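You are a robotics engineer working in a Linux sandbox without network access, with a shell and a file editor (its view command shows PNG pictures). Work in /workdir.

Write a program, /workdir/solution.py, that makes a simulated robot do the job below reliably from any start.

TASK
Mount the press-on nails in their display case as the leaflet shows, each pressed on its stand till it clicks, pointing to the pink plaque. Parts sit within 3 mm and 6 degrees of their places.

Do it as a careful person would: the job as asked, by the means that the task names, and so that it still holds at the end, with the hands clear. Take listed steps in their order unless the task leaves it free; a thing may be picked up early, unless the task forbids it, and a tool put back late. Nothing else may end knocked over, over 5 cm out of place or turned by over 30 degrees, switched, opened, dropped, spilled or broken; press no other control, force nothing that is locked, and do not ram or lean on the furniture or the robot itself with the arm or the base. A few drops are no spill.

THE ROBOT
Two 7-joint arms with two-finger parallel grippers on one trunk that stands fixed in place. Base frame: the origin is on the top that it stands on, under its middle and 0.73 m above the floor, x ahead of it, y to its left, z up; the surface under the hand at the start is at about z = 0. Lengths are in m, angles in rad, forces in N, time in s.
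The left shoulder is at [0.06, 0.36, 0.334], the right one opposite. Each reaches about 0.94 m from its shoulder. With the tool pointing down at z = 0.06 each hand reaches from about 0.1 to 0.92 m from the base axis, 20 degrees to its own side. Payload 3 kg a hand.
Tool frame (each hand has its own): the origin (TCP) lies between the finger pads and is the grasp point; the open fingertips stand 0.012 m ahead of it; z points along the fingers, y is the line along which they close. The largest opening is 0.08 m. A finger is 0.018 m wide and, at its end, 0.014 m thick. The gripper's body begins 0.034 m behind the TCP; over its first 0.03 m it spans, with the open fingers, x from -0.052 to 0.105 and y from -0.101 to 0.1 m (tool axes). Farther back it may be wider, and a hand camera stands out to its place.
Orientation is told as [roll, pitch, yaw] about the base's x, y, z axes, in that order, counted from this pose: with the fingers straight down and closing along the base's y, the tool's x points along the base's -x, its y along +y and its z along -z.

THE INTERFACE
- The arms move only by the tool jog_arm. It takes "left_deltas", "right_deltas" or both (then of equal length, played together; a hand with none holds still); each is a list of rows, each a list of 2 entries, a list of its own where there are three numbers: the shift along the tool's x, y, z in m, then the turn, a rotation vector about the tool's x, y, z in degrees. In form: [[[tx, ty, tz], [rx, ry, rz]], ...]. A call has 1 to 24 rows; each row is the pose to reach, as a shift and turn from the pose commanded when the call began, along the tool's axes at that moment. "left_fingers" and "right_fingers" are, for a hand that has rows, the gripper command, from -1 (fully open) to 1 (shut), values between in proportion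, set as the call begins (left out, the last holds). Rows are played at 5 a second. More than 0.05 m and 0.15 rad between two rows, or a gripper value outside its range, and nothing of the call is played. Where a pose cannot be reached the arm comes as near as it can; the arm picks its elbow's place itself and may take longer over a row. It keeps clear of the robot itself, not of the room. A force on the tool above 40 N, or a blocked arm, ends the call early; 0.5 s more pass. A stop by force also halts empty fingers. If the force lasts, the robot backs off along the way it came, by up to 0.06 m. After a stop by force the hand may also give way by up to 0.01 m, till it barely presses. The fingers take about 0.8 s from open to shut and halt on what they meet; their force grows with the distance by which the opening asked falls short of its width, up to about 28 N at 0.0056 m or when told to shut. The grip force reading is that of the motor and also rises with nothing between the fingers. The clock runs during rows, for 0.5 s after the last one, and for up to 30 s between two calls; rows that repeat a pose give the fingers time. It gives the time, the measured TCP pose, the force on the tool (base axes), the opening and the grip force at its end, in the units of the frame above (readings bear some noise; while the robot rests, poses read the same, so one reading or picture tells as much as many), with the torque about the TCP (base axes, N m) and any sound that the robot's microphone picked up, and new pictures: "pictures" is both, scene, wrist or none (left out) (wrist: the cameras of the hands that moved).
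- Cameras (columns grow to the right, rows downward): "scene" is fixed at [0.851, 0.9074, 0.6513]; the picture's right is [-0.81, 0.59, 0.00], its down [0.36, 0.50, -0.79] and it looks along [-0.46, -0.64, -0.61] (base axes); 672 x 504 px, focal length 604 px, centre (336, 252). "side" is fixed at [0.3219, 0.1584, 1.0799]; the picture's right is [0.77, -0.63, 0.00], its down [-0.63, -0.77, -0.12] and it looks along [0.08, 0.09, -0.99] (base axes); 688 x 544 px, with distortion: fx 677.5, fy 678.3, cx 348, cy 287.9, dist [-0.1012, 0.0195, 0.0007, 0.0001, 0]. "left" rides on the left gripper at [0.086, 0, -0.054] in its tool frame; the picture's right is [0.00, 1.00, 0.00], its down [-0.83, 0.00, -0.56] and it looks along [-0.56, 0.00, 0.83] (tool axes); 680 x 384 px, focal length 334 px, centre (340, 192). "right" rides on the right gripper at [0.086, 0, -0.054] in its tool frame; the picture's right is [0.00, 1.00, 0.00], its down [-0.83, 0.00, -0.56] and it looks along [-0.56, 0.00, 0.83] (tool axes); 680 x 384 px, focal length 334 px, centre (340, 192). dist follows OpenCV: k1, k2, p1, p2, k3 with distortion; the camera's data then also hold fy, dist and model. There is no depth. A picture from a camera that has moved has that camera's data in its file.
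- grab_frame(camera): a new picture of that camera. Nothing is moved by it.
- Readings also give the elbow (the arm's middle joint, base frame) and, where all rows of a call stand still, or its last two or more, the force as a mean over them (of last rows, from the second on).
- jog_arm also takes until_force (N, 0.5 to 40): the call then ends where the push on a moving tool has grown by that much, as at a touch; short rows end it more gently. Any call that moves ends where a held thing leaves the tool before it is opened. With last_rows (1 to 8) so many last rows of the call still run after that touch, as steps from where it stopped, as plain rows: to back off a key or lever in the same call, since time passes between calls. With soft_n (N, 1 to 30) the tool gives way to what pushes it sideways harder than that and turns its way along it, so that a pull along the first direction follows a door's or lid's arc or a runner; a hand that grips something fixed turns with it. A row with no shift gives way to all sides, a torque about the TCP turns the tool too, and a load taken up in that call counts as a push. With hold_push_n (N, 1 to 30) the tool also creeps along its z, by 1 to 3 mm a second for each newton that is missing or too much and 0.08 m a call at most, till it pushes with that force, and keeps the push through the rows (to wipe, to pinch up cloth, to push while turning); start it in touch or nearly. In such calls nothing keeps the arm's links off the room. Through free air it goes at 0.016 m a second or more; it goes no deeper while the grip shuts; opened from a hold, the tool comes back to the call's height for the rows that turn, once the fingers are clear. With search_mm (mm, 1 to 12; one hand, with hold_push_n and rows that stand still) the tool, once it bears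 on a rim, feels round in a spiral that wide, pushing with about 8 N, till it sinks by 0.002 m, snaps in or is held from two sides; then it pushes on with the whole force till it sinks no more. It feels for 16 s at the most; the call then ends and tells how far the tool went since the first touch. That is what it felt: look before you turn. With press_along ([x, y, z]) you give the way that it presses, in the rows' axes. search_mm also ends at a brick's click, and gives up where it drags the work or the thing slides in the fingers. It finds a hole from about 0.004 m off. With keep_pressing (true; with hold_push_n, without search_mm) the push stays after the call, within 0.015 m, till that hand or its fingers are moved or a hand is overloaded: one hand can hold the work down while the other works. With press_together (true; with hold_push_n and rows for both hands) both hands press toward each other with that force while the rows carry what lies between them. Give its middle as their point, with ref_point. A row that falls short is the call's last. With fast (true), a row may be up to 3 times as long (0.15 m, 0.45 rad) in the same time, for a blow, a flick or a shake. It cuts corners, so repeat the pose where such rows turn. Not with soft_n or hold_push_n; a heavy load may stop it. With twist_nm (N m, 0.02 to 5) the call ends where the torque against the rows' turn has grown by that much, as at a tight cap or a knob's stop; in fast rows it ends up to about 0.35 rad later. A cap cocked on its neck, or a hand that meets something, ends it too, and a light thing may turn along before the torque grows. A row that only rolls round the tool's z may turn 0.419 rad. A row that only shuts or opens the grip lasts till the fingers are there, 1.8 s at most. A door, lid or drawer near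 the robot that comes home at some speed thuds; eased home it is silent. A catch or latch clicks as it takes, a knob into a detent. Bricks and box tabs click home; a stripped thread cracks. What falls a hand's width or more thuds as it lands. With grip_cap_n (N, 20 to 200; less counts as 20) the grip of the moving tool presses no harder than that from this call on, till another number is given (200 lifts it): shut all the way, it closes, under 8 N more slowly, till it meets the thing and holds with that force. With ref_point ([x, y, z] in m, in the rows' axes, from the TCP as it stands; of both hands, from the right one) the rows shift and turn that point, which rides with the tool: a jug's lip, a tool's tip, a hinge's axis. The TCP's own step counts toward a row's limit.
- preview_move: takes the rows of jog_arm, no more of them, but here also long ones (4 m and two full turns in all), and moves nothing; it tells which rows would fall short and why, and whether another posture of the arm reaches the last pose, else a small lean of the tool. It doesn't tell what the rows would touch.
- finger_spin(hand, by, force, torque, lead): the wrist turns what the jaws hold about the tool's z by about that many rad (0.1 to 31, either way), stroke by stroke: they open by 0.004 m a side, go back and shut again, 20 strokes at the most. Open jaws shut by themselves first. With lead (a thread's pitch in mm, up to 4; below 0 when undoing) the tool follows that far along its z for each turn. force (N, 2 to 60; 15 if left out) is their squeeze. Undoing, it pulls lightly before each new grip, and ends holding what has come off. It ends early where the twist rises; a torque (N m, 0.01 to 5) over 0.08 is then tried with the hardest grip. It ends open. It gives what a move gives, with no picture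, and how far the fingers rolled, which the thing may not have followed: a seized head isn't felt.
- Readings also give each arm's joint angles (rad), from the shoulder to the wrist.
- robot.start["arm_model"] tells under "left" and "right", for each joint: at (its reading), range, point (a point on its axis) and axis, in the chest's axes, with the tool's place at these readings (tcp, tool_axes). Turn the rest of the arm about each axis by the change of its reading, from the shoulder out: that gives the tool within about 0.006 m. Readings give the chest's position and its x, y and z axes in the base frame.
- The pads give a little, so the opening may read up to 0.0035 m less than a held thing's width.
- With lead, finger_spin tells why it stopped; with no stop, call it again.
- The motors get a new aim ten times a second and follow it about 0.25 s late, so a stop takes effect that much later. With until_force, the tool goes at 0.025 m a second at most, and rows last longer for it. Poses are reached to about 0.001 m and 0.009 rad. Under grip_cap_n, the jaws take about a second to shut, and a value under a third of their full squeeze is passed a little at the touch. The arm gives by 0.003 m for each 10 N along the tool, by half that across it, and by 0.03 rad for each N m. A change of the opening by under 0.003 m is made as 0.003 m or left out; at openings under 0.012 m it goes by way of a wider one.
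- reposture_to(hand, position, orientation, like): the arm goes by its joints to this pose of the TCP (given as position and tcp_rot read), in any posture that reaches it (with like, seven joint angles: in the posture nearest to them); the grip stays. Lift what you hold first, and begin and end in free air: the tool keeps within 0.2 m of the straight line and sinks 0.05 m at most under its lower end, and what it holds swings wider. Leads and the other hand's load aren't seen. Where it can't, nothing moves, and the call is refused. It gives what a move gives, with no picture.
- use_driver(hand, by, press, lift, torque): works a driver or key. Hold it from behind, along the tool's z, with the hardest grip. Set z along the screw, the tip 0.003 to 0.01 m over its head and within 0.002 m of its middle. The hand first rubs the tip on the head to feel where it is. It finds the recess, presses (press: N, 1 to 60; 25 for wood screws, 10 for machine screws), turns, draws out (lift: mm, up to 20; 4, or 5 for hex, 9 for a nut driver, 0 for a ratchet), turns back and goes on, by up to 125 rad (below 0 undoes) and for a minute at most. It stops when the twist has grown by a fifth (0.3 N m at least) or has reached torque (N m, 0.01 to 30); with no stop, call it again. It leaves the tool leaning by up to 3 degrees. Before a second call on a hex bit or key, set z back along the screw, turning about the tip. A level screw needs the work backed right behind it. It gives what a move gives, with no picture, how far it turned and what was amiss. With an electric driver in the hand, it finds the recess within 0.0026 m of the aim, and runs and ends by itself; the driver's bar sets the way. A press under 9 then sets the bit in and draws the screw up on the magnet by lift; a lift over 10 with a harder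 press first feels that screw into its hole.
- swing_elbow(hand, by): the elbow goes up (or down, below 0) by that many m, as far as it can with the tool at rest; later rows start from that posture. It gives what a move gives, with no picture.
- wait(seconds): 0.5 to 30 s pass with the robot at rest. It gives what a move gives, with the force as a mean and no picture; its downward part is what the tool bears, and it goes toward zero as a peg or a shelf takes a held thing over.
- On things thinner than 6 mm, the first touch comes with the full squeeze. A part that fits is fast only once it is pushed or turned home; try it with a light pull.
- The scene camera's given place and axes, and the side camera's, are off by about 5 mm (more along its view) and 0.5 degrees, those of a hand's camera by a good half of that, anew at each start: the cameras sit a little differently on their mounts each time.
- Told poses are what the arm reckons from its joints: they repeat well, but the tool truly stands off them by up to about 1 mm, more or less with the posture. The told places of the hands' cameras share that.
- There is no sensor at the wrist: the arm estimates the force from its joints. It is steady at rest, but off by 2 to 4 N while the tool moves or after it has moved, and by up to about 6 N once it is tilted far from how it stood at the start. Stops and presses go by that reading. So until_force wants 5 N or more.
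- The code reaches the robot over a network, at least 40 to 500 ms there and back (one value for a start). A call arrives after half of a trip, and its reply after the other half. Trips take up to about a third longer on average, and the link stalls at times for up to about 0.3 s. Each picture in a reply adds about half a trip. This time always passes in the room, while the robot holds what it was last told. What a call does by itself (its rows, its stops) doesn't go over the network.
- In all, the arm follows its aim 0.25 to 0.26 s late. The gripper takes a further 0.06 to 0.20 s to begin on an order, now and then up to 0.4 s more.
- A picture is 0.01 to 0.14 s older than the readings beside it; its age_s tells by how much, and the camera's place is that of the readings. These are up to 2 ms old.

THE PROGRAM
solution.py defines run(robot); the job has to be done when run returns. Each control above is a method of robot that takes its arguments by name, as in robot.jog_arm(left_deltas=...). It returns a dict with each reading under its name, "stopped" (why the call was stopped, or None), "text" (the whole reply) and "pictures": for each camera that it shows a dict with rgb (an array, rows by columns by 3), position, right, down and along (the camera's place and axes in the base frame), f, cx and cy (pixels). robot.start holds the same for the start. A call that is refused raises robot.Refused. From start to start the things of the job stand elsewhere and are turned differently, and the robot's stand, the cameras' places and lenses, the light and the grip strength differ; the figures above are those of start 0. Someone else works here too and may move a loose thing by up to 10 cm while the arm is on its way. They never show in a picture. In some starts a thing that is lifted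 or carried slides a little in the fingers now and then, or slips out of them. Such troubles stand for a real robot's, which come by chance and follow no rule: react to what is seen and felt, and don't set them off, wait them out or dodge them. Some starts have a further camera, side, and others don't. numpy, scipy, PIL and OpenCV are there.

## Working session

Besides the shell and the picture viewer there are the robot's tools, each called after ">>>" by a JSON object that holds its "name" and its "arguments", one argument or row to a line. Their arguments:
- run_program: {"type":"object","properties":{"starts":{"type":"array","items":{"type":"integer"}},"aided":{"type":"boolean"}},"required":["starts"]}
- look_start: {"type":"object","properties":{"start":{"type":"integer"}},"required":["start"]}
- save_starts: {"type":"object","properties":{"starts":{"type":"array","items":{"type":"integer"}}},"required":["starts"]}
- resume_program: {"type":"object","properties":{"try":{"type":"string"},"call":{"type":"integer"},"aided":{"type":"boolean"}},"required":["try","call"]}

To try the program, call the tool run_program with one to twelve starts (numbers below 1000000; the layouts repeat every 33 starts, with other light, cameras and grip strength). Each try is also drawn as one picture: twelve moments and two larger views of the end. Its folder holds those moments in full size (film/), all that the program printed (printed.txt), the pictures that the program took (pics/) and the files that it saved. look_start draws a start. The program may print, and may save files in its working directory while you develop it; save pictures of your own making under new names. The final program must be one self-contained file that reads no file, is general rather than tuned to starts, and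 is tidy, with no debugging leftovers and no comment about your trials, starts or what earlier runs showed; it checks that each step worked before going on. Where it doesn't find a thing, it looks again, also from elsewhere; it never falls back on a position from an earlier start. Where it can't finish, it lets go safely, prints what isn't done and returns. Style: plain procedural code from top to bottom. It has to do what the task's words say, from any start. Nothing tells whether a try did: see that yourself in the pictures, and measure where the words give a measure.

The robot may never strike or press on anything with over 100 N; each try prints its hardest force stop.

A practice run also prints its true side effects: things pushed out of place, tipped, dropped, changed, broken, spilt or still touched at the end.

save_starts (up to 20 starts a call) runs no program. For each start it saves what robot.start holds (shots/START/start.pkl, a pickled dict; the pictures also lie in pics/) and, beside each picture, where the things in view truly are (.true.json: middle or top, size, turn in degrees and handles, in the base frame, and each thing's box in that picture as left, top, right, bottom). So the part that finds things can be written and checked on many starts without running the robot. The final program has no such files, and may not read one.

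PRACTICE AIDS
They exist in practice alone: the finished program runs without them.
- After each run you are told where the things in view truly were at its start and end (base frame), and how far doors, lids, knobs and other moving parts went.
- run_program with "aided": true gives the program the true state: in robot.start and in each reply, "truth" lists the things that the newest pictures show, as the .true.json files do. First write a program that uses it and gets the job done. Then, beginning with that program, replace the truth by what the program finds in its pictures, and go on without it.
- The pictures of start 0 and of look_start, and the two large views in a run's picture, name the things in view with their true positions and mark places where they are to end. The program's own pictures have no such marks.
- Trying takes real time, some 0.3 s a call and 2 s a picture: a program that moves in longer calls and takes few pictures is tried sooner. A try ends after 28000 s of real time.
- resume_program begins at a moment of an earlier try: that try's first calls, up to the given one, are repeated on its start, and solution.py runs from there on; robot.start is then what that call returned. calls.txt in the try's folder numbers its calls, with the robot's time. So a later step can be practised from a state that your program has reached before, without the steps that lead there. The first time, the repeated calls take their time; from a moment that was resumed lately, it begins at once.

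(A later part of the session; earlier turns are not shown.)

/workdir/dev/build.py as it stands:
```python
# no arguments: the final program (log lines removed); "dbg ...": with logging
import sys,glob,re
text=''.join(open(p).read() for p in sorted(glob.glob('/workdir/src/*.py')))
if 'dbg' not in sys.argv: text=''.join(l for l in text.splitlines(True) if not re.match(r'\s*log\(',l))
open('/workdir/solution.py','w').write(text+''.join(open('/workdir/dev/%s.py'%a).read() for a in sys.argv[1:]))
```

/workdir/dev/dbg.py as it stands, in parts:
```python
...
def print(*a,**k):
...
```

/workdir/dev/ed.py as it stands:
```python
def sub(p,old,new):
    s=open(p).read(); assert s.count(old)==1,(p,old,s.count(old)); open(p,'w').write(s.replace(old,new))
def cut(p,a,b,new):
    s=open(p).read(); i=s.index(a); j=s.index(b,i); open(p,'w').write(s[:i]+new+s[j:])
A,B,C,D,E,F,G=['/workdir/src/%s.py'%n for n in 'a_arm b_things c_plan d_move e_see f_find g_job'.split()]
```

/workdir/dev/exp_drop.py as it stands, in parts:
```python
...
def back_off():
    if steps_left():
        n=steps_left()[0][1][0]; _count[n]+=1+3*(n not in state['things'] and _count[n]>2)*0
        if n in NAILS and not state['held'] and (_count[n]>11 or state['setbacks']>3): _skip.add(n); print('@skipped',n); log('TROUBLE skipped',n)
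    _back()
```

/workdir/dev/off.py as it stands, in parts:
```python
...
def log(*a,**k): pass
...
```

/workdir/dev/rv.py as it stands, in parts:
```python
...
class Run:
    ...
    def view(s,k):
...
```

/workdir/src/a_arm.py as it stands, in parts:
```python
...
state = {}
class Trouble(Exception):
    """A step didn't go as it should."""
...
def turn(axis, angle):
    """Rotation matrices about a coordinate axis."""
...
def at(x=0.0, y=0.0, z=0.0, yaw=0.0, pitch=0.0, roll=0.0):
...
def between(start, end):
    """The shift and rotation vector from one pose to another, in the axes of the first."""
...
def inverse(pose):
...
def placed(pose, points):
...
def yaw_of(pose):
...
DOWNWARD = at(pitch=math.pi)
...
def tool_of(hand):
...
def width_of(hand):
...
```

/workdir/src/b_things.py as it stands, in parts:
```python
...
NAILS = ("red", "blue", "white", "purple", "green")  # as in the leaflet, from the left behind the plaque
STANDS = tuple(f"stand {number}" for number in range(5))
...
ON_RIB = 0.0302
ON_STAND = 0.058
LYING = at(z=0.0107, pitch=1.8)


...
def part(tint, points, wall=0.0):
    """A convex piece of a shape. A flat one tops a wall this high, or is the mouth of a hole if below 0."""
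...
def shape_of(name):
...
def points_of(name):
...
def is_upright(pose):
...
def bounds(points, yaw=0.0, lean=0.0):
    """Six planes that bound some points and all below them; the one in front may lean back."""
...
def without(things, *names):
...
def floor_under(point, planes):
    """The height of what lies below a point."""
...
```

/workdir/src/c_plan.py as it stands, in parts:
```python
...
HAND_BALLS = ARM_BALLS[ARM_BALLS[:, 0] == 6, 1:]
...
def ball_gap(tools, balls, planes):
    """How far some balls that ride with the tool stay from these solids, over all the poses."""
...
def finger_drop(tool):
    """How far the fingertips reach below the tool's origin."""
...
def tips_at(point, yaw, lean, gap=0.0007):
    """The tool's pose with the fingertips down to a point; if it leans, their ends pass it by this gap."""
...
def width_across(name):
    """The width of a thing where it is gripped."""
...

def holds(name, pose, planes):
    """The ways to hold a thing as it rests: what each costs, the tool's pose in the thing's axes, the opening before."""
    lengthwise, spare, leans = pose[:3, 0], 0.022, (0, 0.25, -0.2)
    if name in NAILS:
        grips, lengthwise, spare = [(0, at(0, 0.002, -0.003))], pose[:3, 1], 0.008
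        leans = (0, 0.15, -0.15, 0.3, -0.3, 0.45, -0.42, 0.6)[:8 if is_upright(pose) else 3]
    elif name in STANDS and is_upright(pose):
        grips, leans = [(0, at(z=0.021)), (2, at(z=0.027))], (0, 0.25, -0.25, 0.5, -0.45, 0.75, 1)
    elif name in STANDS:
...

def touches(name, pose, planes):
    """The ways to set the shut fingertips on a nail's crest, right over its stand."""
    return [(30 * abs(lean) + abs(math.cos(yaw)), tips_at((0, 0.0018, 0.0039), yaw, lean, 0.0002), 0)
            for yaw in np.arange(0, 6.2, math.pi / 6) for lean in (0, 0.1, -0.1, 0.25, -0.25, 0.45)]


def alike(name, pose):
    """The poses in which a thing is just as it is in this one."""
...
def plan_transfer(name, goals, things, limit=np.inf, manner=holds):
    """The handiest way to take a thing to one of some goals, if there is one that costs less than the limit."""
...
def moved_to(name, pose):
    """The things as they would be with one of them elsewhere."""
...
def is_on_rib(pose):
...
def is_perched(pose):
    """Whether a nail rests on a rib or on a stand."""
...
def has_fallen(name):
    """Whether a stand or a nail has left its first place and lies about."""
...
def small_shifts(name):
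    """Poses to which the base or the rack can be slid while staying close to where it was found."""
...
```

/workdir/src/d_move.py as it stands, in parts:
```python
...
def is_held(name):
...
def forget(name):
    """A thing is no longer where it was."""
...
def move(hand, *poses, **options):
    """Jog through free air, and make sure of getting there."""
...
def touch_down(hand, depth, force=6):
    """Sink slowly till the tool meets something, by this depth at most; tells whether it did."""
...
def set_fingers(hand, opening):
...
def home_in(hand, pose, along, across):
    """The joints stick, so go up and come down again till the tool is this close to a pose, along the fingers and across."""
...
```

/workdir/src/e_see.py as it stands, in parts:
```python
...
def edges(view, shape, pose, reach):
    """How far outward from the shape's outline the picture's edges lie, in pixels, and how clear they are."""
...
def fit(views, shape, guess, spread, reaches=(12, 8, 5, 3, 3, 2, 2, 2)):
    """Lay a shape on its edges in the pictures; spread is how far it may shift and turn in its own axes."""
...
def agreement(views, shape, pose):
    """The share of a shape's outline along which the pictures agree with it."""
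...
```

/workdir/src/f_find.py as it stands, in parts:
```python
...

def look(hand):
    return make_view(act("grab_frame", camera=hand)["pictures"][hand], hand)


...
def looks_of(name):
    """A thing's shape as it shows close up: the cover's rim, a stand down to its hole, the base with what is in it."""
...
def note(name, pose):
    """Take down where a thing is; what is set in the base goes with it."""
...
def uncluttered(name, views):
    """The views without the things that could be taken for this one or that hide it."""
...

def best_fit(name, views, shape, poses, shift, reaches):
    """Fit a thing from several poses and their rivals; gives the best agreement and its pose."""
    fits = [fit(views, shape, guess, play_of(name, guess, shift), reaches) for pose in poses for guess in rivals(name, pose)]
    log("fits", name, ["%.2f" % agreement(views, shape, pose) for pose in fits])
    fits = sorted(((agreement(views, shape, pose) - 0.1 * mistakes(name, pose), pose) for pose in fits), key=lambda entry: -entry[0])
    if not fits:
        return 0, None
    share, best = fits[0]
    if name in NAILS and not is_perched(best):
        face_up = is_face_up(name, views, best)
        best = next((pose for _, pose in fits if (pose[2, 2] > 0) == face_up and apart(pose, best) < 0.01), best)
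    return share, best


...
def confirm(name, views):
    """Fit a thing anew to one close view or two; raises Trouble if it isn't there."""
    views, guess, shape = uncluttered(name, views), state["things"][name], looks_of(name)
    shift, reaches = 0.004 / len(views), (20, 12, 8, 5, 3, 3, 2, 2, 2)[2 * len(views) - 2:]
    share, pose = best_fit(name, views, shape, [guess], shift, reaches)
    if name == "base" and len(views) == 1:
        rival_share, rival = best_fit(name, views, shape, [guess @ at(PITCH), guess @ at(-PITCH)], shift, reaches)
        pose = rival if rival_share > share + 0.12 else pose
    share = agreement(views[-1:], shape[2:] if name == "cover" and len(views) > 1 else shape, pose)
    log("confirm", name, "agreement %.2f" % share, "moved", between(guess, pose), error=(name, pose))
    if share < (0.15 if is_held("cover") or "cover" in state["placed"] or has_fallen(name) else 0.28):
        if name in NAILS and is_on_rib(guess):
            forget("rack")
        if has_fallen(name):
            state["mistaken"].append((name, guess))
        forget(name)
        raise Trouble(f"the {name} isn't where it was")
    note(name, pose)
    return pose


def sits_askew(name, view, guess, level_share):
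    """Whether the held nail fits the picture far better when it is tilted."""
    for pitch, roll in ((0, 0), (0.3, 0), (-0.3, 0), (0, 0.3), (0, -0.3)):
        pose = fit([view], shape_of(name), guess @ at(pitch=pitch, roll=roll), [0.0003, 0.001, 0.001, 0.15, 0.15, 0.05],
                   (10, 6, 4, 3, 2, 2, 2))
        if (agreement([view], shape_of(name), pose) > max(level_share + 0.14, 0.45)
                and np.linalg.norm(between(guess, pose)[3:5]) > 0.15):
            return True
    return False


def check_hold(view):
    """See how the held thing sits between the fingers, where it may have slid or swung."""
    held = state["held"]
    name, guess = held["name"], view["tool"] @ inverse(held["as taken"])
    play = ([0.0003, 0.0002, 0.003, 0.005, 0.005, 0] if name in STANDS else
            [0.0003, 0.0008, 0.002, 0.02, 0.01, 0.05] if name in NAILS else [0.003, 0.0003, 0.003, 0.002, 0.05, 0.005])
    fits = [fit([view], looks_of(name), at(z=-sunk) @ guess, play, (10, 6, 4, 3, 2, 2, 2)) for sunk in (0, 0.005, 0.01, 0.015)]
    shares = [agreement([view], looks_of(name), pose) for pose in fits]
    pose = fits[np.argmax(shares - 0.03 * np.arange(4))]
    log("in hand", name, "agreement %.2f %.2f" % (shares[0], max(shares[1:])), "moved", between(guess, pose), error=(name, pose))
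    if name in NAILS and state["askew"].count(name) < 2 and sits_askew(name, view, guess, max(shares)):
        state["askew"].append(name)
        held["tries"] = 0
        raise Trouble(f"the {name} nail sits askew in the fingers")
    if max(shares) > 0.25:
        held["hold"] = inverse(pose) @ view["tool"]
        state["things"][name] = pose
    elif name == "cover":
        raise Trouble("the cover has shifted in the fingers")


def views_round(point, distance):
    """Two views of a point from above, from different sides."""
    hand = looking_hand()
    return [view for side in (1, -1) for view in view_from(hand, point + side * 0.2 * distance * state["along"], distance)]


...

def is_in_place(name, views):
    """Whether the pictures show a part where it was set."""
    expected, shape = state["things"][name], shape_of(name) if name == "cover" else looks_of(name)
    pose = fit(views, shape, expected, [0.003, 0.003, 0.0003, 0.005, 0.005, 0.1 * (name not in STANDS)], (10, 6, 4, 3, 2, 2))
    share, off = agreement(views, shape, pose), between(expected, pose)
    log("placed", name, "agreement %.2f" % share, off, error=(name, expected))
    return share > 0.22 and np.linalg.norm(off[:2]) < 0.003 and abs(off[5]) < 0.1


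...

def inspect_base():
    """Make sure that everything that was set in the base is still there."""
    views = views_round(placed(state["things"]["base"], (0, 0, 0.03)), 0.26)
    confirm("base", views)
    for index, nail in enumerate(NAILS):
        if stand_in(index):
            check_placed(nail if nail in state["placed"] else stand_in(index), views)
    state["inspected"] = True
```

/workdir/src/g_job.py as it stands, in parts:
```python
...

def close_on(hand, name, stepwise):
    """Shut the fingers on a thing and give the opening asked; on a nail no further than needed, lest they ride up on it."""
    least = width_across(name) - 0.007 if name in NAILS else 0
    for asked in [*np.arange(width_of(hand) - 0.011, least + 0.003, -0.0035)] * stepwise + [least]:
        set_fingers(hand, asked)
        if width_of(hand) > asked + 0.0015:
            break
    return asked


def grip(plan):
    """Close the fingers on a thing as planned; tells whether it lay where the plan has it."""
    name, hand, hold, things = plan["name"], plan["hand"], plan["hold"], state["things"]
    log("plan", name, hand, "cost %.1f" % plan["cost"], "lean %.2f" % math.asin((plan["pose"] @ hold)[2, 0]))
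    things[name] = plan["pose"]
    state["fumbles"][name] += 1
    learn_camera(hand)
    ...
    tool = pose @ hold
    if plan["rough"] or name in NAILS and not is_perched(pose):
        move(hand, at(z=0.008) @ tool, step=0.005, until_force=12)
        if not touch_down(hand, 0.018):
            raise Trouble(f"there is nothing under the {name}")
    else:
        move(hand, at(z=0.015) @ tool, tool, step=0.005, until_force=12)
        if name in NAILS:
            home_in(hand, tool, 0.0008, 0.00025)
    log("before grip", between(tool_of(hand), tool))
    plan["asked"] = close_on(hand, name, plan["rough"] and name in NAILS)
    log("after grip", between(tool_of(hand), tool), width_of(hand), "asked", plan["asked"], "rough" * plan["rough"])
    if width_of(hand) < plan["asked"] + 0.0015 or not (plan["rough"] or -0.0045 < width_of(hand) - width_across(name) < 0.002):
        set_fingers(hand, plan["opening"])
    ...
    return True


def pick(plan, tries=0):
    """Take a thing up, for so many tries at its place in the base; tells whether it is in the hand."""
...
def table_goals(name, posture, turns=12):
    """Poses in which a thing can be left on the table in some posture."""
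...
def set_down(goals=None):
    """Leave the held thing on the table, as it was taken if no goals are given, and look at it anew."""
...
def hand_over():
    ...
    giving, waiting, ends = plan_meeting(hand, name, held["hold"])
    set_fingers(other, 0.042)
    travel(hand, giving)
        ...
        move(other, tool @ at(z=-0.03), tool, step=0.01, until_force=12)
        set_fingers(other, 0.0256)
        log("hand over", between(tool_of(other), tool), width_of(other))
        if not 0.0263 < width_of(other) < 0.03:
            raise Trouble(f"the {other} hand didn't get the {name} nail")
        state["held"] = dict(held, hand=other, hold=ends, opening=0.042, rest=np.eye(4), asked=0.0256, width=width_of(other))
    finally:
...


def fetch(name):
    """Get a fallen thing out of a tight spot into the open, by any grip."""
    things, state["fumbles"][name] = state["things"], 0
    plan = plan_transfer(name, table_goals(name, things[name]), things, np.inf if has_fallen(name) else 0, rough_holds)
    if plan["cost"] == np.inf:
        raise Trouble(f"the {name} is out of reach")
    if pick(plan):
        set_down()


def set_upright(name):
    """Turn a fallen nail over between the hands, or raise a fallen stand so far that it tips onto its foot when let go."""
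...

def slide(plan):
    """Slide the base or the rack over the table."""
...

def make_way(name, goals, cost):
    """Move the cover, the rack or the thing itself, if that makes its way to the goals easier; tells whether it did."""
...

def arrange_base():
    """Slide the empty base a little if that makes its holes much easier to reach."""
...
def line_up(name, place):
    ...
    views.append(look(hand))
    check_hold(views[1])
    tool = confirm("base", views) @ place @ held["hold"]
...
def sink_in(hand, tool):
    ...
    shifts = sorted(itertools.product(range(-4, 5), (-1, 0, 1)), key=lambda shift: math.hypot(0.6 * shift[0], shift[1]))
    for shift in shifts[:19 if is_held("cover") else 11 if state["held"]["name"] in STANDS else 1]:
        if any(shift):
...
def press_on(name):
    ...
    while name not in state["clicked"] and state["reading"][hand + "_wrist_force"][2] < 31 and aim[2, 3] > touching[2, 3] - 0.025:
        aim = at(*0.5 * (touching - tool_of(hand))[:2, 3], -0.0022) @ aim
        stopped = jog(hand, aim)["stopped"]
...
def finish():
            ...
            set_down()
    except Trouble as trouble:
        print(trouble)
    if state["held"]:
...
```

```bash
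cd /workdir/dev && cat > /tmp/e1.py <<'EOF'
from ed import *
cut(C,'def holds(name, pose, planes):','def touches(',
'''def by_ends(name, hold):
    """Whether a hold has a nail's two ends between the fingers."""
    return name in NAILS and abs(hold[1, 1]) > 0.95


def holds(name, pose, planes):
    """The ways to hold a thing as it rests: what each costs, the tool's pose in the thing's axes, the opening before."""
    if name in NAILS and not is_perched(pose):
        return lying_nail_holds(name, pose)
    lengthwise, spare, leans = pose[:3, 0], 0.022, (0, 0.25, -0.2)
    if name in NAILS:
        grips, lengthwise, spare = [(0, at(0, 0.002, -0.003))], pose[:3, 1], 0.008
        leans = (0, 0.15, -0.15, 0.3, -0.3, 0.45, -0.42, 0.6)
    elif name in STANDS and is_upright(pose):
        grips, leans = [(0, at(z=0.021)), (2, at(z=0.027))], (0, 0.25, -0.25, 0.5, -0.45, 0.75, 1)
    elif name in STANDS:
        grips, lengthwise, spare = [(0, at(z=0.0225))], pose[:3, 2], 0.012
        leans = (-0.42, -0.3, -0.15, 0, 0.3, 0.6)
    elif name == "cover":
        grips = [(30 * abs(x), at(x, 0, 0.052)) for x in (0, -0.03, 0.03, -0.06, 0.06, -0.09, 0.09)]
        leans += (0.5, -0.45, 0.75, 1)
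    elif name == "base":
        grips = [(10 * abs(x), at(x, 0, 0.009)) for x in (0, -0.05, 0.05, -0.09, 0.09)]
    else:
        grips, spare = [(0, rib @ at(z=-0.007)) for rib in state["free ribs"]], 0.011
        lengthwise = pose[:3, :3] @ state["rib way"]
    found, opening = [], min(width_across(name) + spare, 0.08)
    itself = bounds(placed(pose, points_of(name)), yaw_of(pose))[None]
    for extra, grip in grips:
        point = (pose @ grip)[:3, 3]
        for yaw in math.atan2(lengthwise[1], lengthwise[0]) + np.array([0, math.pi]):
            floor = max(floor_under(placed(at(*point, yaw), (0, side * opening / 2, 0)), planes) for side in (1, -1))
            for lean in leans if floor < point[2] + 0.002 else ():
                tool = at(*point, yaw, lean) @ DOWNWARD @ at(z=-0.004)
                tool[2, 3] = max(tool[2, 3], floor + finger_drop(tool) + 0.001)
                if name != "cover" or ball_gap([tool], HAND_BALLS, itself) > 0.003:
                    found.append((extra + 3 * abs(lean), inverse(pose) @ tool, opening))
    return found


def lying_nail_holds(name, pose):
    """A nail on its back is taken by its sides; face up, these lie on the ground, so its ends are better."""
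    point, across = placed(pose, (0, 0.002, 0)) - (0, 0, 0.0015), width_across(name) + 0.008
    ways = [(4 * is_upright(pose), tips_at(point, yaw_of(pose) + yaw, lean), lean, across)
            for yaw in (math.pi / 2, -math.pi / 2) for lean in (0, 0.15, -0.15, 0.3, -0.3)[:5 if is_upright(pose) else 3]]
    ways += [(0, tips_at(pose[:3, 3] - (0, 0, 0.0015), yaw_of(pose) + yaw, lean), lean, END_OPENING)
             for yaw in (0, math.pi) for lean in (0, 0.15, -0.15, 0.3, -0.3, 0.45) if is_upright(pose)]
    return [(extra + 6 * abs(lean), inverse(pose) @ tool, opening) for extra, tool, lean, opening in ways]


def rough_holds(name, pose, planes):
    """The ways to get a small thing out of a tight spot, gripped from any side."""
    points, found = placed(pose, points_of(name)), []
    best_yaw = math.pi / 2 * (name in NAILS and not is_upright(pose))
    for yaw, shift, lean in itertools.product(np.arange(0, 6.2, math.pi / 6), (0, 0.005, -0.005), (0, 0.3, -0.3, 0.6)):
        axes = turn(2, yaw_of(pose) + yaw)
        low, middle, high = np.linspace((points @ axes).min(0), (points @ axes).max(0), 3)
        tool = tips_at(axes @ (middle[0] + shift, middle[1], low[2] + 0.0017), yaw_of(pose) + yaw, lean)
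        if not (lean and shift):
            found.append((3 * abs(lean) + 200 * abs(shift) + 2 * abs(math.sin(2 * yaw)) + 4 * abs(math.sin(yaw - best_yaw)),
                          inverse(pose) @ tool, high[1] - low[1] + 0.007))
    return found


''')
sub(B,'''ON_STAND = 0.058
''','''ON_STAND = 0.058
END_OPENING, END_GRIP = 0.042, 0.0256  # the openings to ask before and for a grip on a nail's ends
''')
# grip
cut(G,'def close_on(','def grip(',
'''def close_on(plan):
    """Shut the fingers on a thing and give the opening asked; on a nail no further than needed, lest they ride up on it."""
    name, hand = plan["name"], plan["hand"]
    least = END_GRIP if by_ends(name, plan["hold"]) else width_across(name) - 0.007 if name in NAILS else 0
    for asked in [*np.arange(width_of(hand) - 0.011, least + 0.003, -0.0035)] * (plan["rough"] and name in NAILS) + [least]:
        set_fingers(hand, asked)
        if width_of(hand) > asked + 0.0012:
            break
    return asked


''')
sub(G,'''    if plan["rough"] or name in NAILS and not is_perched(pose):
        move(hand, at(z=0.008) @ tool, step=0.005, until_force=12)
        if not touch_down(hand, 0.018):
            raise Trouble(f"there is nothing under the {name}")
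    else:
        move(hand, at(z=0.015) @ tool, tool, step=0.005, until_force=12)
        if name in NAILS:
            home_in(hand, tool, 0.0008, 0.00025)
''','''    if name in NAILS and is_upright(pose) and not is_perched(pose) and not by_ends(name, hold):
        move(hand, at(z=0.008) @ tool, step=0.005, until_force=12)
        if not touch_down(hand, 0.018):
            raise Trouble(f"there is nothing under the {name}")
    else:
        move(hand, at(z=0.015) @ tool, tool, step=0.005, until_force=12)
        if name in NAILS:
            home_in(hand, tool, 0.0008, 0.00025 if is_perched(pose) else 0.001)
''')
sub(G,'''close_on(hand, name, plan["rough"] and name in NAILS)
''','''close_on(plan)
    expected = 0.03 if by_ends(name, hold) else width_across(name)
''')
sub(G,'''    if width_of(hand) < plan["asked"] + 0.0015 or not (plan["rough"] or -0.0045 < width_of(hand) - width_across(name) < 0.002):''',
'''    if width_of(hand) < plan["asked"] + 0.0012 or not (plan["rough"] or -0.0045 < width_of(hand) - expected < 0.002):''')
sub(G,'set_fingers(other, 0.042)','set_fingers(other, END_OPENING)')
sub(G,'set_fingers(other, 0.0256)','set_fingers(other, END_GRIP)')
sub(G,'if not 0.0263 < width_of(other) < 0.03:','if not END_GRIP + 0.0007 < width_of(other) < 0.03:')
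sub(G,'opening=0.042, rest=np.eye(4), asked=0.0256,','opening=END_OPENING, rest=np.eye(4), asked=END_GRIP,')
cut(G,'def fetch(name):','def set_upright',
'''def fetch(name):
    """Get a fallen thing out of a tight spot into the open, by any grip."""
    things, state["fumbles"][name] = state["things"], 0
    goals = table_goals(name, things[name])
    plan = plan_transfer(name, goals, things, manner=rough_holds)
    if not (plan["cost"] > 12 and make_way(name, goals, plan["cost"], rough_holds)) and pick(plan):
        set_down()


''')
cut(G,'def make_way(','def arrange_base',
'''def make_way(name, goals, cost, manner=holds):
    """Move the cover, the rack or the thing itself, if that makes its way to the goals easier; tells whether it did."""
    things, best, limit, changes = state["things"], None, min(cost, 30), []
    if name in NAILS and is_on_rib(things[name]) and state["free ribs"]:
        changes.append(("rack", small_shifts("rack")))
    if name != "cover" and plan_transfer(name, goals, without(things, "cover"), limit - 1, manner)["cost"] < limit:
        changes.append(("cover", table_goals("cover", things["cover"])))
    if manner is holds:
        changes.append((name, table_goals(name, things[name], 1 if len(alike(name, things[name])) > 2 else 6)))
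    for mover, poses in changes:
        handling, weight = 3 if mover in NAILS else 1, 1 if mover == name else 1 / 3
        for pose in poses:
            after = plan_transfer(name, goals, moved_to(mover, pose), limit - handling, manner)["cost"] + handling
            if after < limit:
                plan = plan_transfer(mover, alike(mover, pose), things, (limit - after) / weight)
                if plan["cost"] < np.inf:
                    best, limit = plan, after + weight * plan["cost"]
    log("make way", name, "%.1f -> %.1f" % (cost, limit), best and best["name"])
    if best and best["name"] == "rack":
        slide(best)
    elif best:
        if pick(best):
            set_down(alike(best["name"], best["goal"]))
    elif cost < np.inf:
        return False
    elif manner is holds and has_fallen(name):
        fetch(name)
    else:
        doubt(name)
        raise Trouble(f"the {name} is out of reach")
    return True


''')
sub(G,'''11 if state["held"]["name"] in STANDS else 1]''','''11 if state["held"]["name"] in {*STANDS, *state["clicked"]} else 1]''')
sub(G,'''at(*0.5 * (touching - tool_of(hand))[:2, 3], -0.0022)''','''at(*0.8 * (touching - tool_of(hand))[:2, 3], -0.0022)''')
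sub(G,'''    if plan["cost"] == np.inf:
        raise Trouble(f"the {name} nail is out of reach")
    hand = plan["hand"]''','''    if plan["cost"] > 12 and make_way(name, [things[name]], plan["cost"], touches):
        return
    hand = plan["hand"]''')
# finding
sub(F,'''def best_fit(''','''def doubt(name):
    """A thing doesn't seem to be where it was thought to be."""
    if name in NAILS and is_on_rib(state["things"][name]):
        forget("rack")
    elif has_fallen(name):
        state["mistaken"].append((name, state["things"][name]))
    forget(name)


def best_fit(''')
cut(F,'''    if share < (0.15 if is_held("cover")''','''        raise Trouble(f"the {name} isn't where it was")''',
'''    if share < (0.15 if is_held("cover") or "cover" in state["placed"] or name in NAILS + STANDS and name in state["last seen"] else 0.28):
        doubt(name)
''')
cut(F,'def sits_askew(','def views_round(',
'''def sits_askew(name, view, guess, level_share):
    """Whether the held nail fits the picture better when it is tilted about its edges."""
    edge = at(0, 0.002, -0.003)
    shape = [part(tint, placed(inverse(edge), points)) for tint, points, _ in shape_of(name)]
    fits = [fit([view], shape, guess @ edge @ at(pitch=pitch, roll=roll), [0.0003, 0.001, 0.001, 0.15, 0.15, 0.05], CLOSE_FIT)
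            for pitch, roll in ((0, 0), (0.3, 0), (-0.3, 0), (0, 0.3), (0, -0.3))]
    shares = [agreement([view], shape, pose) for pose in fits]
    tilt = np.linalg.norm(between(guess, fits[np.argmax(shares)])[3:5])
    log("askew?", "%.2f tilt %.2f width change %.2f" % (max(shares), tilt, 1000 * (view["width"] - state["held"]["width"])))
    return max(shares) > max(level_share + 0.04, 0.38) and tilt > 0.2


def check_hold(view):
    """See how the held thing sits between the fingers, where it may have slid or swung."""
    held = state["held"]
    name, guess = held["name"], view["tool"] @ inverse(held["as taken"])
    play = ([0.0003, 0.0002, 0.003, 0.005, 0.005, 0] if name in STANDS else
            [0.003, 0.0003, 0.003, 0.002, 0.05, 0.005] if name == "cover" else
            [0.0008, 0.0003, 0.0005, 0.01, 0.02, 0.05] if by_ends(name, held["hold"]) else
            [0.0003, 0.0008, 0.002, 0.02, 0.01, 0.05])
    fits = [fit([view], looks_of(name), at(z=-sunk) @ guess, play, CLOSE_FIT) for sunk in (0, 0.005, 0.01, 0.015)]
    shares = [agreement([view], looks_of(name), pose) for pose in fits]
    pose = fits[np.argmax(shares - 0.03 * np.arange(4))]
    log("in hand", name, "agreement %.2f %.2f" % (shares[0], max(shares[1:])), "moved", between(guess, pose), error=(name, pose))
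    if name in NAILS and state["askew"].count(name) < 2 and (
            sits_askew(name, view, guess, max(shares)) or abs(view["width"] - held["width"]) > 0.00045):
        state["askew"].append(name)
        held["tries"] = 0
        raise Trouble(f"the {name} nail sits askew in the fingers")
    if max(shares) > (0.4 if pose[2, 3] > guess[2, 3] + 0.002 else 0.25):
        held["hold"] = inverse(pose) @ view["tool"]
        state["things"][name] = pose
    elif name == "cover":
        raise Trouble("the cover has shifted in the fingers")


''')
cut(F,'def is_in_place(','def inspect_base',
'''def fit_placed(name, views):
    """How clearly the pictures show a part near where it was set, its pose, and whether that is its place."""
    expected, shape = state["things"][name], shape_of(name) if name == "cover" else looks_of(name)
    spin = 0.3 if name in NAILS else 0 if name in STANDS else 0.1
    pose = fit(views, shape, expected, [0.003, 0.003, 0.0003, 0.005, 0.005, spin], CLOSE_FIT)
    share, off = agreement(views, shape, pose), between(expected, pose)
    log("placed", name, "agreement %.2f" % share, off, error=(name, expected))
    return share, pose, share > (0.1 if name == "cover" else 0.22) and np.linalg.norm(off[:2]) < 0.003 and abs(off[5]) < 0.1


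def check_placed(name, views):
    """Make sure that a part sits in its place; in case of doubt, look again from close by."""
    first = fit_placed(name, views)
    if first[2]:
        return
    views = (views_across if name in NAILS else views_round)(state["things"][name][:3, 3], 0.2)
    confirm("base", views)
    second = fit_placed(name, views)
    if not second[2]:
        forget(name)
        share, pose, _ = max(first, second, key=lambda found: found[0])
        if share > 0.4:
            note(name, pose)
        raise Trouble(f"the {name} isn't in its place")


''')
sub(F,'''def look(hand):''','''CLOSE_FIT = (10, 6, 4, 3, 2, 2, 2)


def look(hand):''')
EOF
python3 /tmp/e1.py 2>&1 | tail -3 || true; PYTHONPATH=. python3 /tmp/e1.py; cd .. && python3 dev/build.py dbg && cd dev && cat off.py | head -20; python3 ask2.py | head -70
```

```text
  File "/tmp/e1.py", line 1, in <module>
    from ed import *
ModuleNotFoundError: No module named 'ed'
# offline harness: program pieces + dataset views
import sys,glob,pickle,re,ast,time; sys.path.insert(0,'/workdir/dev')
for f in sorted(glob.glob('/workdir/src/*.py')): exec(compile(open(f).read(),f,'exec'))
def log(*a,**k): pass
from data import *
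from tile import tile
np.set_printoptions(suppress=True,linewidth=200,precision=2)
TRUE={'nail display base':'base','clear cover':'cover','leaflet':'leaflet','nail drying block':'rack'}
def true_things(T):
    out={}; k=0
    for t in T:
        n=TRUE.get(t['name']) or (t['name'].split()[0] if 'tip' in t['name'] else None)
        if t['name']=='nail stand': n='stand %d'%k; k+=1
        if n: out[n]=at(*t['centre'][:2],t['centre'][2] if n in NAILS else t['foot_top_z'][0],math.radians(t['yaw']))
    return out
REST={True:[-1.3,-.1,0,2.3,0,.95,-.8],False:[.15,-.95,0,2.85,0,1.25,-.6]}
def setup(recs):
    near=recs[0]['near']; side=SIDE[near]
    state.update(near=near,along=np.array([1,side,0])/2**.5,inward=np.array([1,-side,0])/2**.5,mount={h:CAMERA for h in SIDE},things={},placed={},held=None,failed=[],home={}); state.update({'last seen':{},'askew':[],'setbacks':0,'mistaken':[],'fumbles':collections.Counter(),'free ribs':[],'clicked':set(),'base arranged':False,'rng':np.random.default_rng(0)})
    state['table tint']={h:np.float32([.22,.03,4.8]) for h in SIDE}
25 18 44 red 0.2 0.63 [-10. -17.  -1.]
25 1018 74 white 0.11 0.11 [-1.  0.  0.]
25 1018 75 white 0.13 0.25 [ -2. -17.  -1.]
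24 1013 109 purple 0.09 0.14 [17.  2. -0.]
23 1013 108 purple 0.11 0.18 [17.  4. -0.]
23 993 106 blue 0.56 0.66 [ 0. 18. -1.]
23 993 168 purple 0.35 0.4 [  0. -14.   0.]
23 993 169 purple 0.34 0.35 [-0. -0.  1.]
22 993 105 blue 0.53 0.61 [ 0. 17. -1.]
21 17 68 purple 0.33 0.47 [-0. 19. -1.]
20 17 67 purple 0.36 0.47 [ 0. 18. -1.]
20 993 122 white 0.53 0.7 [  1. -18.   1.]
20 993 123 white 0.49 0.63 [ -0. -18.   2.]
19 1016 123 purple 0.39 0.44 [  1. -15.   1.]
19 1016 124 purple 0.42 0.57 [  1. -17.   1.]
17 18 71 blue 0.2 0.5 [ -3. -14.   0.]
16 18 130 white 0.4 0.48 [  2. -14.   1.]
4 1022 86 purple 0.3 0.5 [-3.  3.  1.]
4 1022 87 purple 0.37 0.48 [-1.  3.  0.]
2 27 117 green 0.5 0.61 [-3. -1. -1.]
2 27 118 green 0.52 0.63 [-3. -2. -1.]
2 1022 113 green 0.5 0.75 [ 4. -7.  2.]
2 994 99 green 0.42 0.62 [-3. -2. -1.]
1 18 129 white 0.32 0.34 [7. 0. 0.]
1 18 138 white 0.41 0.53 [ 2.  1. -0.]
1 18 145 white 0.23 0.49 [ 2. -1. -0.]
1 18 152 white 0.33 0.35 [-0. -3. -0.]
1 18 181 white 0.28 0.4 [ 7. -1. -0.]
1 21 51 red 0.31 0.28 [19. -0. -1.]
1 24 65 white 0.21 0.2 [-19.  -0.   0.]
1 24 66 white 0.39 0.52 [ 1. 17.  0.]
1 25 79 white 0.24 0.23 [1. 1. 0.]
1 25 80 white 0.23 0.22 [1. 0. 1.]
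1 1010 69 red 0.1 0.04 [-17.   0.  -0.]
1 1010 70 red 0.52 0.62 [-0.  6.  0.]
1 1011 79 blue 0.63 0.71 [ 2. -0. -1.]
1 1016 138 purple 0.24 0.36 [ -1. -15.   0.]
1 994 90 purple 0.34 0.35 [-2. -0. -1.]
0 21 50 red 0.31 0.3 [-3. -0. -0.]
0 994 65 red 0.37 0.47 [ 6. -1. -1.]
0 994 66 red 0.38 0.48 [ 6. -1. -1.]
0 994 91 purple 0.27 0.31 [-2.  0. -1.]
red [0.1  0.38 0.63 0.71]
blue [0.41 0.52 0.55 0.61]
white [0.21 0.27 0.39 0.52]
purple [0.24 0.32 0.39 0.49]
green [0.42 0.5  0.6  0.67]
```

```bash
cd /workdir/dev && cat > /tmp/e2.py <<'EOF'
from ed import *
cut(C,'def lying_nail_holds(','def rough_holds',
'''def lying_nail_holds(name, pose, planes):
    """A nail on its back is taken by its sides; face up, these lie on the ground, so its ends are better."""
    tips = floor_under(pose[:3, 3], planes) + 0.0013
    sides, ends = (*placed(pose, (0, 0.002, 0))[:2], tips), (*pose[:2, 3], tips)
    ways = [(4 * is_upright(pose), sides, yaw, width_across(name) + 0.008) for yaw in (math.pi / 2, -math.pi / 2)]
    ways += [(0, ends, yaw, END_OPENING) for yaw in (0, math.pi) if is_upright(pose)]
    return [(extra + 6 * abs(lean), inverse(pose) @ tips_at(point, yaw_of(pose) + yaw, lean), opening)
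            for extra, point, yaw, opening in ways for lean in (0, 0.15, -0.15, 0.3, -0.3, 0.45)[:6 if is_upright(pose) else 3]]


''')
sub(C,'return lying_nail_holds(name, pose)','return lying_nail_holds(name, pose, planes)')
sub(F,'def check_hold(view):','def check_hold(view, least_share=0.0):')
sub(F,'''    if name in NAILS and state["askew"].count(name) < 2 and (
            sits_askew(name, view, guess, max(shares)) or abs(view["width"] - held["width"]) > 0.00045):''',
'''    changed = max(shares) < least_share or abs(view["width"] - held["width"]) > 0.00045
    if name in NAILS and state["askew"].count(name) < 2 and (sits_askew(name, view, guess, max(shares)) or changed):''')
sub(G,'check_hold(views[1])','check_hold(views[1], 0.18)')
sub(F,'''    views, guess, shape = uncluttered(name, views), state["things"][name], looks_of(name)
''','''    if not views:
        raise Trouble(f"there is no way to look at the {name}")
    views, guess, shape = uncluttered(name, views), state["things"][name], looks_of(name)
''')
sub(G,'''        except Trouble as trouble:
            print(f"{step}''','''        except (Trouble, robot.Refused) as trouble:
            print(f"{step}''')
sub('exp_drop.py',"(_count[n]>11 or state['setbacks']>3)","(_count[n]>22 or state['setbacks']>6)")
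EOF
PYTHONPATH=. python3 /tmp/e2.py; cd .. && python3 dev/build.py dbg exp_drop && cd dev && (OMP_NUM_THREADS=1 python3 k6.py $(seq 0 16) > /tmp/k6a.txt 2>&1 & OMP_NUM_THREADS=1 python3 k6.py $(seq 17 32) > /tmp/k6b.txt 2>&1; wait; cat /tmp/k6a.txt /tmp/k6b.txt | cut -c1-260 | head -60)
```

```text
0 l SLIDE base r1.4 press r 8/0.10 Br4/-0.15 <white inf -> 4.3 rack> SLIDE rack r1.3 20s
1 l <stand 1 5.6 -> 2.3 stand 1> <red inf -> 2.2 cover> 62s
2 r SLIDE base l1.6 Br5/0.45 <green 5.9 -> 2.9 rack> SLIDE rack r0.5 15s
3 l SLIDE base l2.5 press r 11/-0.25 <blue 9.8 -> 4.6 rack> SLIDE rack l0.3 press b 16/0.45 press w 12/0.25 press p 11/0.25 press g 4 Cl3/-0.45@-0.03 25s
4 l SLIDE base l5.9 Sl5/0.75 Sl4/0.75 press r 8/-0.10 <blue 25.3 -> 6.3 rack> SLIDE rack r5.2 press b 7/-0.10 <white inf -> 7.2 rack> SLIDE rack r4.7 <white inf -> 27.5 rack> SLIDE rack r14.5 <white 21.7 -> 10.5 rack> SLIDE rack r14.5 <white inf -> 27.5 rack> 
5 l SLIDE base r2.5 <purple inf -> 2.6 rack> SLIDE rack r0.9 28s
6 l SLIDE base r0.8 Sl4/-0.45 <purple 5.1 -> 2.4 rack> SLIDE rack r0.9 24s
7 l <blue inf -> 2.5 rack> SLIDE rack l0.2 6s
8 r Sl4/-0.45 <stand 1 inf -> 12.7 cover> Sr12/1.00 66s
9 r Sl6/0.75 Cl5/-0.20@-0.09 9s
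10 l Cl2/0.25@0.03 5s
11 r SLIDE base l0.6 28s
12 l Sl5/0.75 <white inf -> 2.2 rack> SLIDE rack l0.3 Cl3/0.25@0.06 10s
13 l <white 10.0 -> 3.0 rack> SLIDE rack r1.5 6s
14 l <blue inf -> 2.8 rack> SLIDE rack r0.9 <purple inf -> 2.4 rack> SLIDE rack r1.0 19s
15 r Sl9/-0.25 <stand 4 15.7 -> 8.5 cover> Sr7/1.00 <red inf -> 4.6 red> Br5/0.45 65s
16 r !!! the stand 3 is out of reach 9s
17 l SLIDE base l0.6 <purple inf -> 2.7 rack> SLIDE rack r1.6 25s
18 r SLIDE base l2.4 Sr4/0.75 Rr5/0.45 Br4/-0.42 20s
19 r SLIDE base l1.3 Gr4/0.30 21s
20 l SLIDE base r6.8 press r 5/-0.10 press b 4 press p 4 press g 5 17s
21 r SLIDE base l0.8 <white 7.0 -> 2.3 rack> SLIDE rack r0.4 <purple 14.8 -> 4.0 purple> <green inf -> 6.8 rack> SLIDE rack r0.2 <green inf -> 8.0 green> press g 4 35s
22 r 7s
23 l SLIDE base r2.1 press r 17/0.45 press b 11/-0.25 23s
24 l <blue inf -> 2.6 rack> SLIDE rack r0.9 <white inf -> 2.4 rack> SLIDE rack l0.7 8s
25 l SLIDE base r1.7 press p 4 <green 5.5 -> 5.0 rack> SLIDE rack l0.0 <green 6.2 -> 5.1 rack> SLIDE rack l0.0 Gl4/0.45 press g 12/-0.25 39s
26 r SLIDE base l5.0 <stand 3 inf -> 13.2 cover> Sr12/1.00 Rr5/0.45 press r 4 <blue 5.5 -> 5.1 blue> <white 5.6 -> 3.0 rack> SLIDE rack r0.3 <purple 16.5 -> 3.2 rack> SLIDE rack r0.5 Gr5/0.45 84s
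27 l Sl5/0.75 press g 4 12s
28 l SLIDE base r4.0 <blue inf -> 5.0 rack> SLIDE rack l0.3 Cr3@-0.06 23s
29 l Pl5/0.45 3s
30 r 3s
31 r SLIDE base l2.0 Wr5/0.45 Pr5/0.45 press p 4 press g 12/-0.25 20s
32 l 5s
```

```bash
cd /workdir && grep -A3 "^TRUNK_BALLS" old/src_ctx8/a_arm.py; grep "^4 l" /tmp/k6a.txt | cut -c1-900; grep -n "TROUBLE\|REFUSED\|make way" runs/040_start994/log.txt | cut -c1-250 | head -30
```

```text
TRUNK_BALLS = np.array(
    [[x, 0.36 * side, z, radius] for side in (1, -1) for x, z, radius in
     ((0.06, 0.03, 0.075), (0.06, 0.09, 0.068), (0.06, 0.16, 0.06), (0.06, 0.22, 0.06), (-0.02, 0.04, 0.09))]
    + [[0.02 - 0.2 * z, 0, z, 0.015] for z in np.arange(0.1, 1.1, 0.035)])
4 l SLIDE base l5.9 Sl5/0.75 Sl4/0.75 press r 8/-0.10 <blue 25.3 -> 6.3 rack> SLIDE rack r5.2 press b 7/-0.10 <white inf -> 7.2 rack> SLIDE rack r4.7 <white inf -> 27.5 rack> SLIDE rack r14.5 <white 21.7 -> 10.5 rack> SLIDE rack r14.5 <white inf -> 27.5 rack> SLIDE rack r14.5 <white 21.7 -> 10.5 rack> SLIDE rack r14.5 <white inf -> 27.5 rack> SLIDE rack r14.5 <white 21.7 -> 10.5 rack> SLIDE rack r14.5 <white inf -> 27.5 rack> SLIDE rack r14.5 <white 21.7 -> 10.5 rack> SLIDE rack r14.5 <white inf -> 27.5 rack> SLIDE rack r14.5 <white 21.7 -> 10.5 rack> SLIDE rack r14.5 <white inf -> 27.5 rack> SLIDE rack r14.5 <white 21.7 -> 10.5 rack> SLIDE rack r14.5 <white inf -> 27.5 rack> SLIDE rack r14.5 <white 21.7 -> 10.5 rack> SLIDE rack r14.5 <white inf -> 27.5 rack> SLIDE rack r14.5 <white 21.7 -> 10.5 rack> SLIDE rack r14.5 <white inf -> 27.5 rack> SLIDE rack r14.5 <white 21.7 -> 10.5 rack> SL
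112:# TROUBLE stand in hole 1 the stand 4 slipped out (test)
320:# make way stand 3 5.0 -> 4.2 stand 3
342:# TROUBLE stand in hole 4 the stand 3 slipped out (test)
402:# make way stand 1 5.5 -> 3.6 stand 1
562:# make way blue inf -> 6.7 rack
603:# TROUBLE blue nail the blue slipped out (test)
615:# TROUBLE blue nail there is no clear way for the left arm
634:# make way blue inf -> 30.0 None
635:# TROUBLE blue nail the blue is out of reach
636:# make way blue inf -> 30.0 None
637:# TROUBLE blue nail the blue is out of reach
638:# TROUBLE skipped blue
639:# make way blue inf -> 30.0 None
640:# TROUBLE blue nail the blue is out of reach
641:# make way white inf -> 20.8 rack
662:# make way white 16.0 -> 14.3 white
672:# TROUBLE white nail the right hand fell short: out of reach
674:# make way white 20.0 -> 14.5 white
683:# TROUBLE white nail the right hand fell short: out of reach
685:# make way white 20.1 -> 14.6 white
694:# TROUBLE white nail the right hand fell short: out of reach
696:# make way white 20.0 -> 15.1 white
707:# TROUBLE white nail the left hand fell short: out of reach
708:# TROUBLE skipped white
710:# make way white 20.0 -> 15.1 white
719:# TROUBLE white nail the left hand fell short: out of reach
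766:416 reposture_to {'position': [0.248, 0.323, 0.165], 'like': [0.586, 0.946, 0.951, 1.491, -0.722, 1.098, -1.168]} REFUSED it found no way there; nothing moved
791:# make way green inf -> 5.5 rack
883:# TROUBLE green nail the green nail didn't click
916:# TROUBLE green nail the green isn't where it was
```

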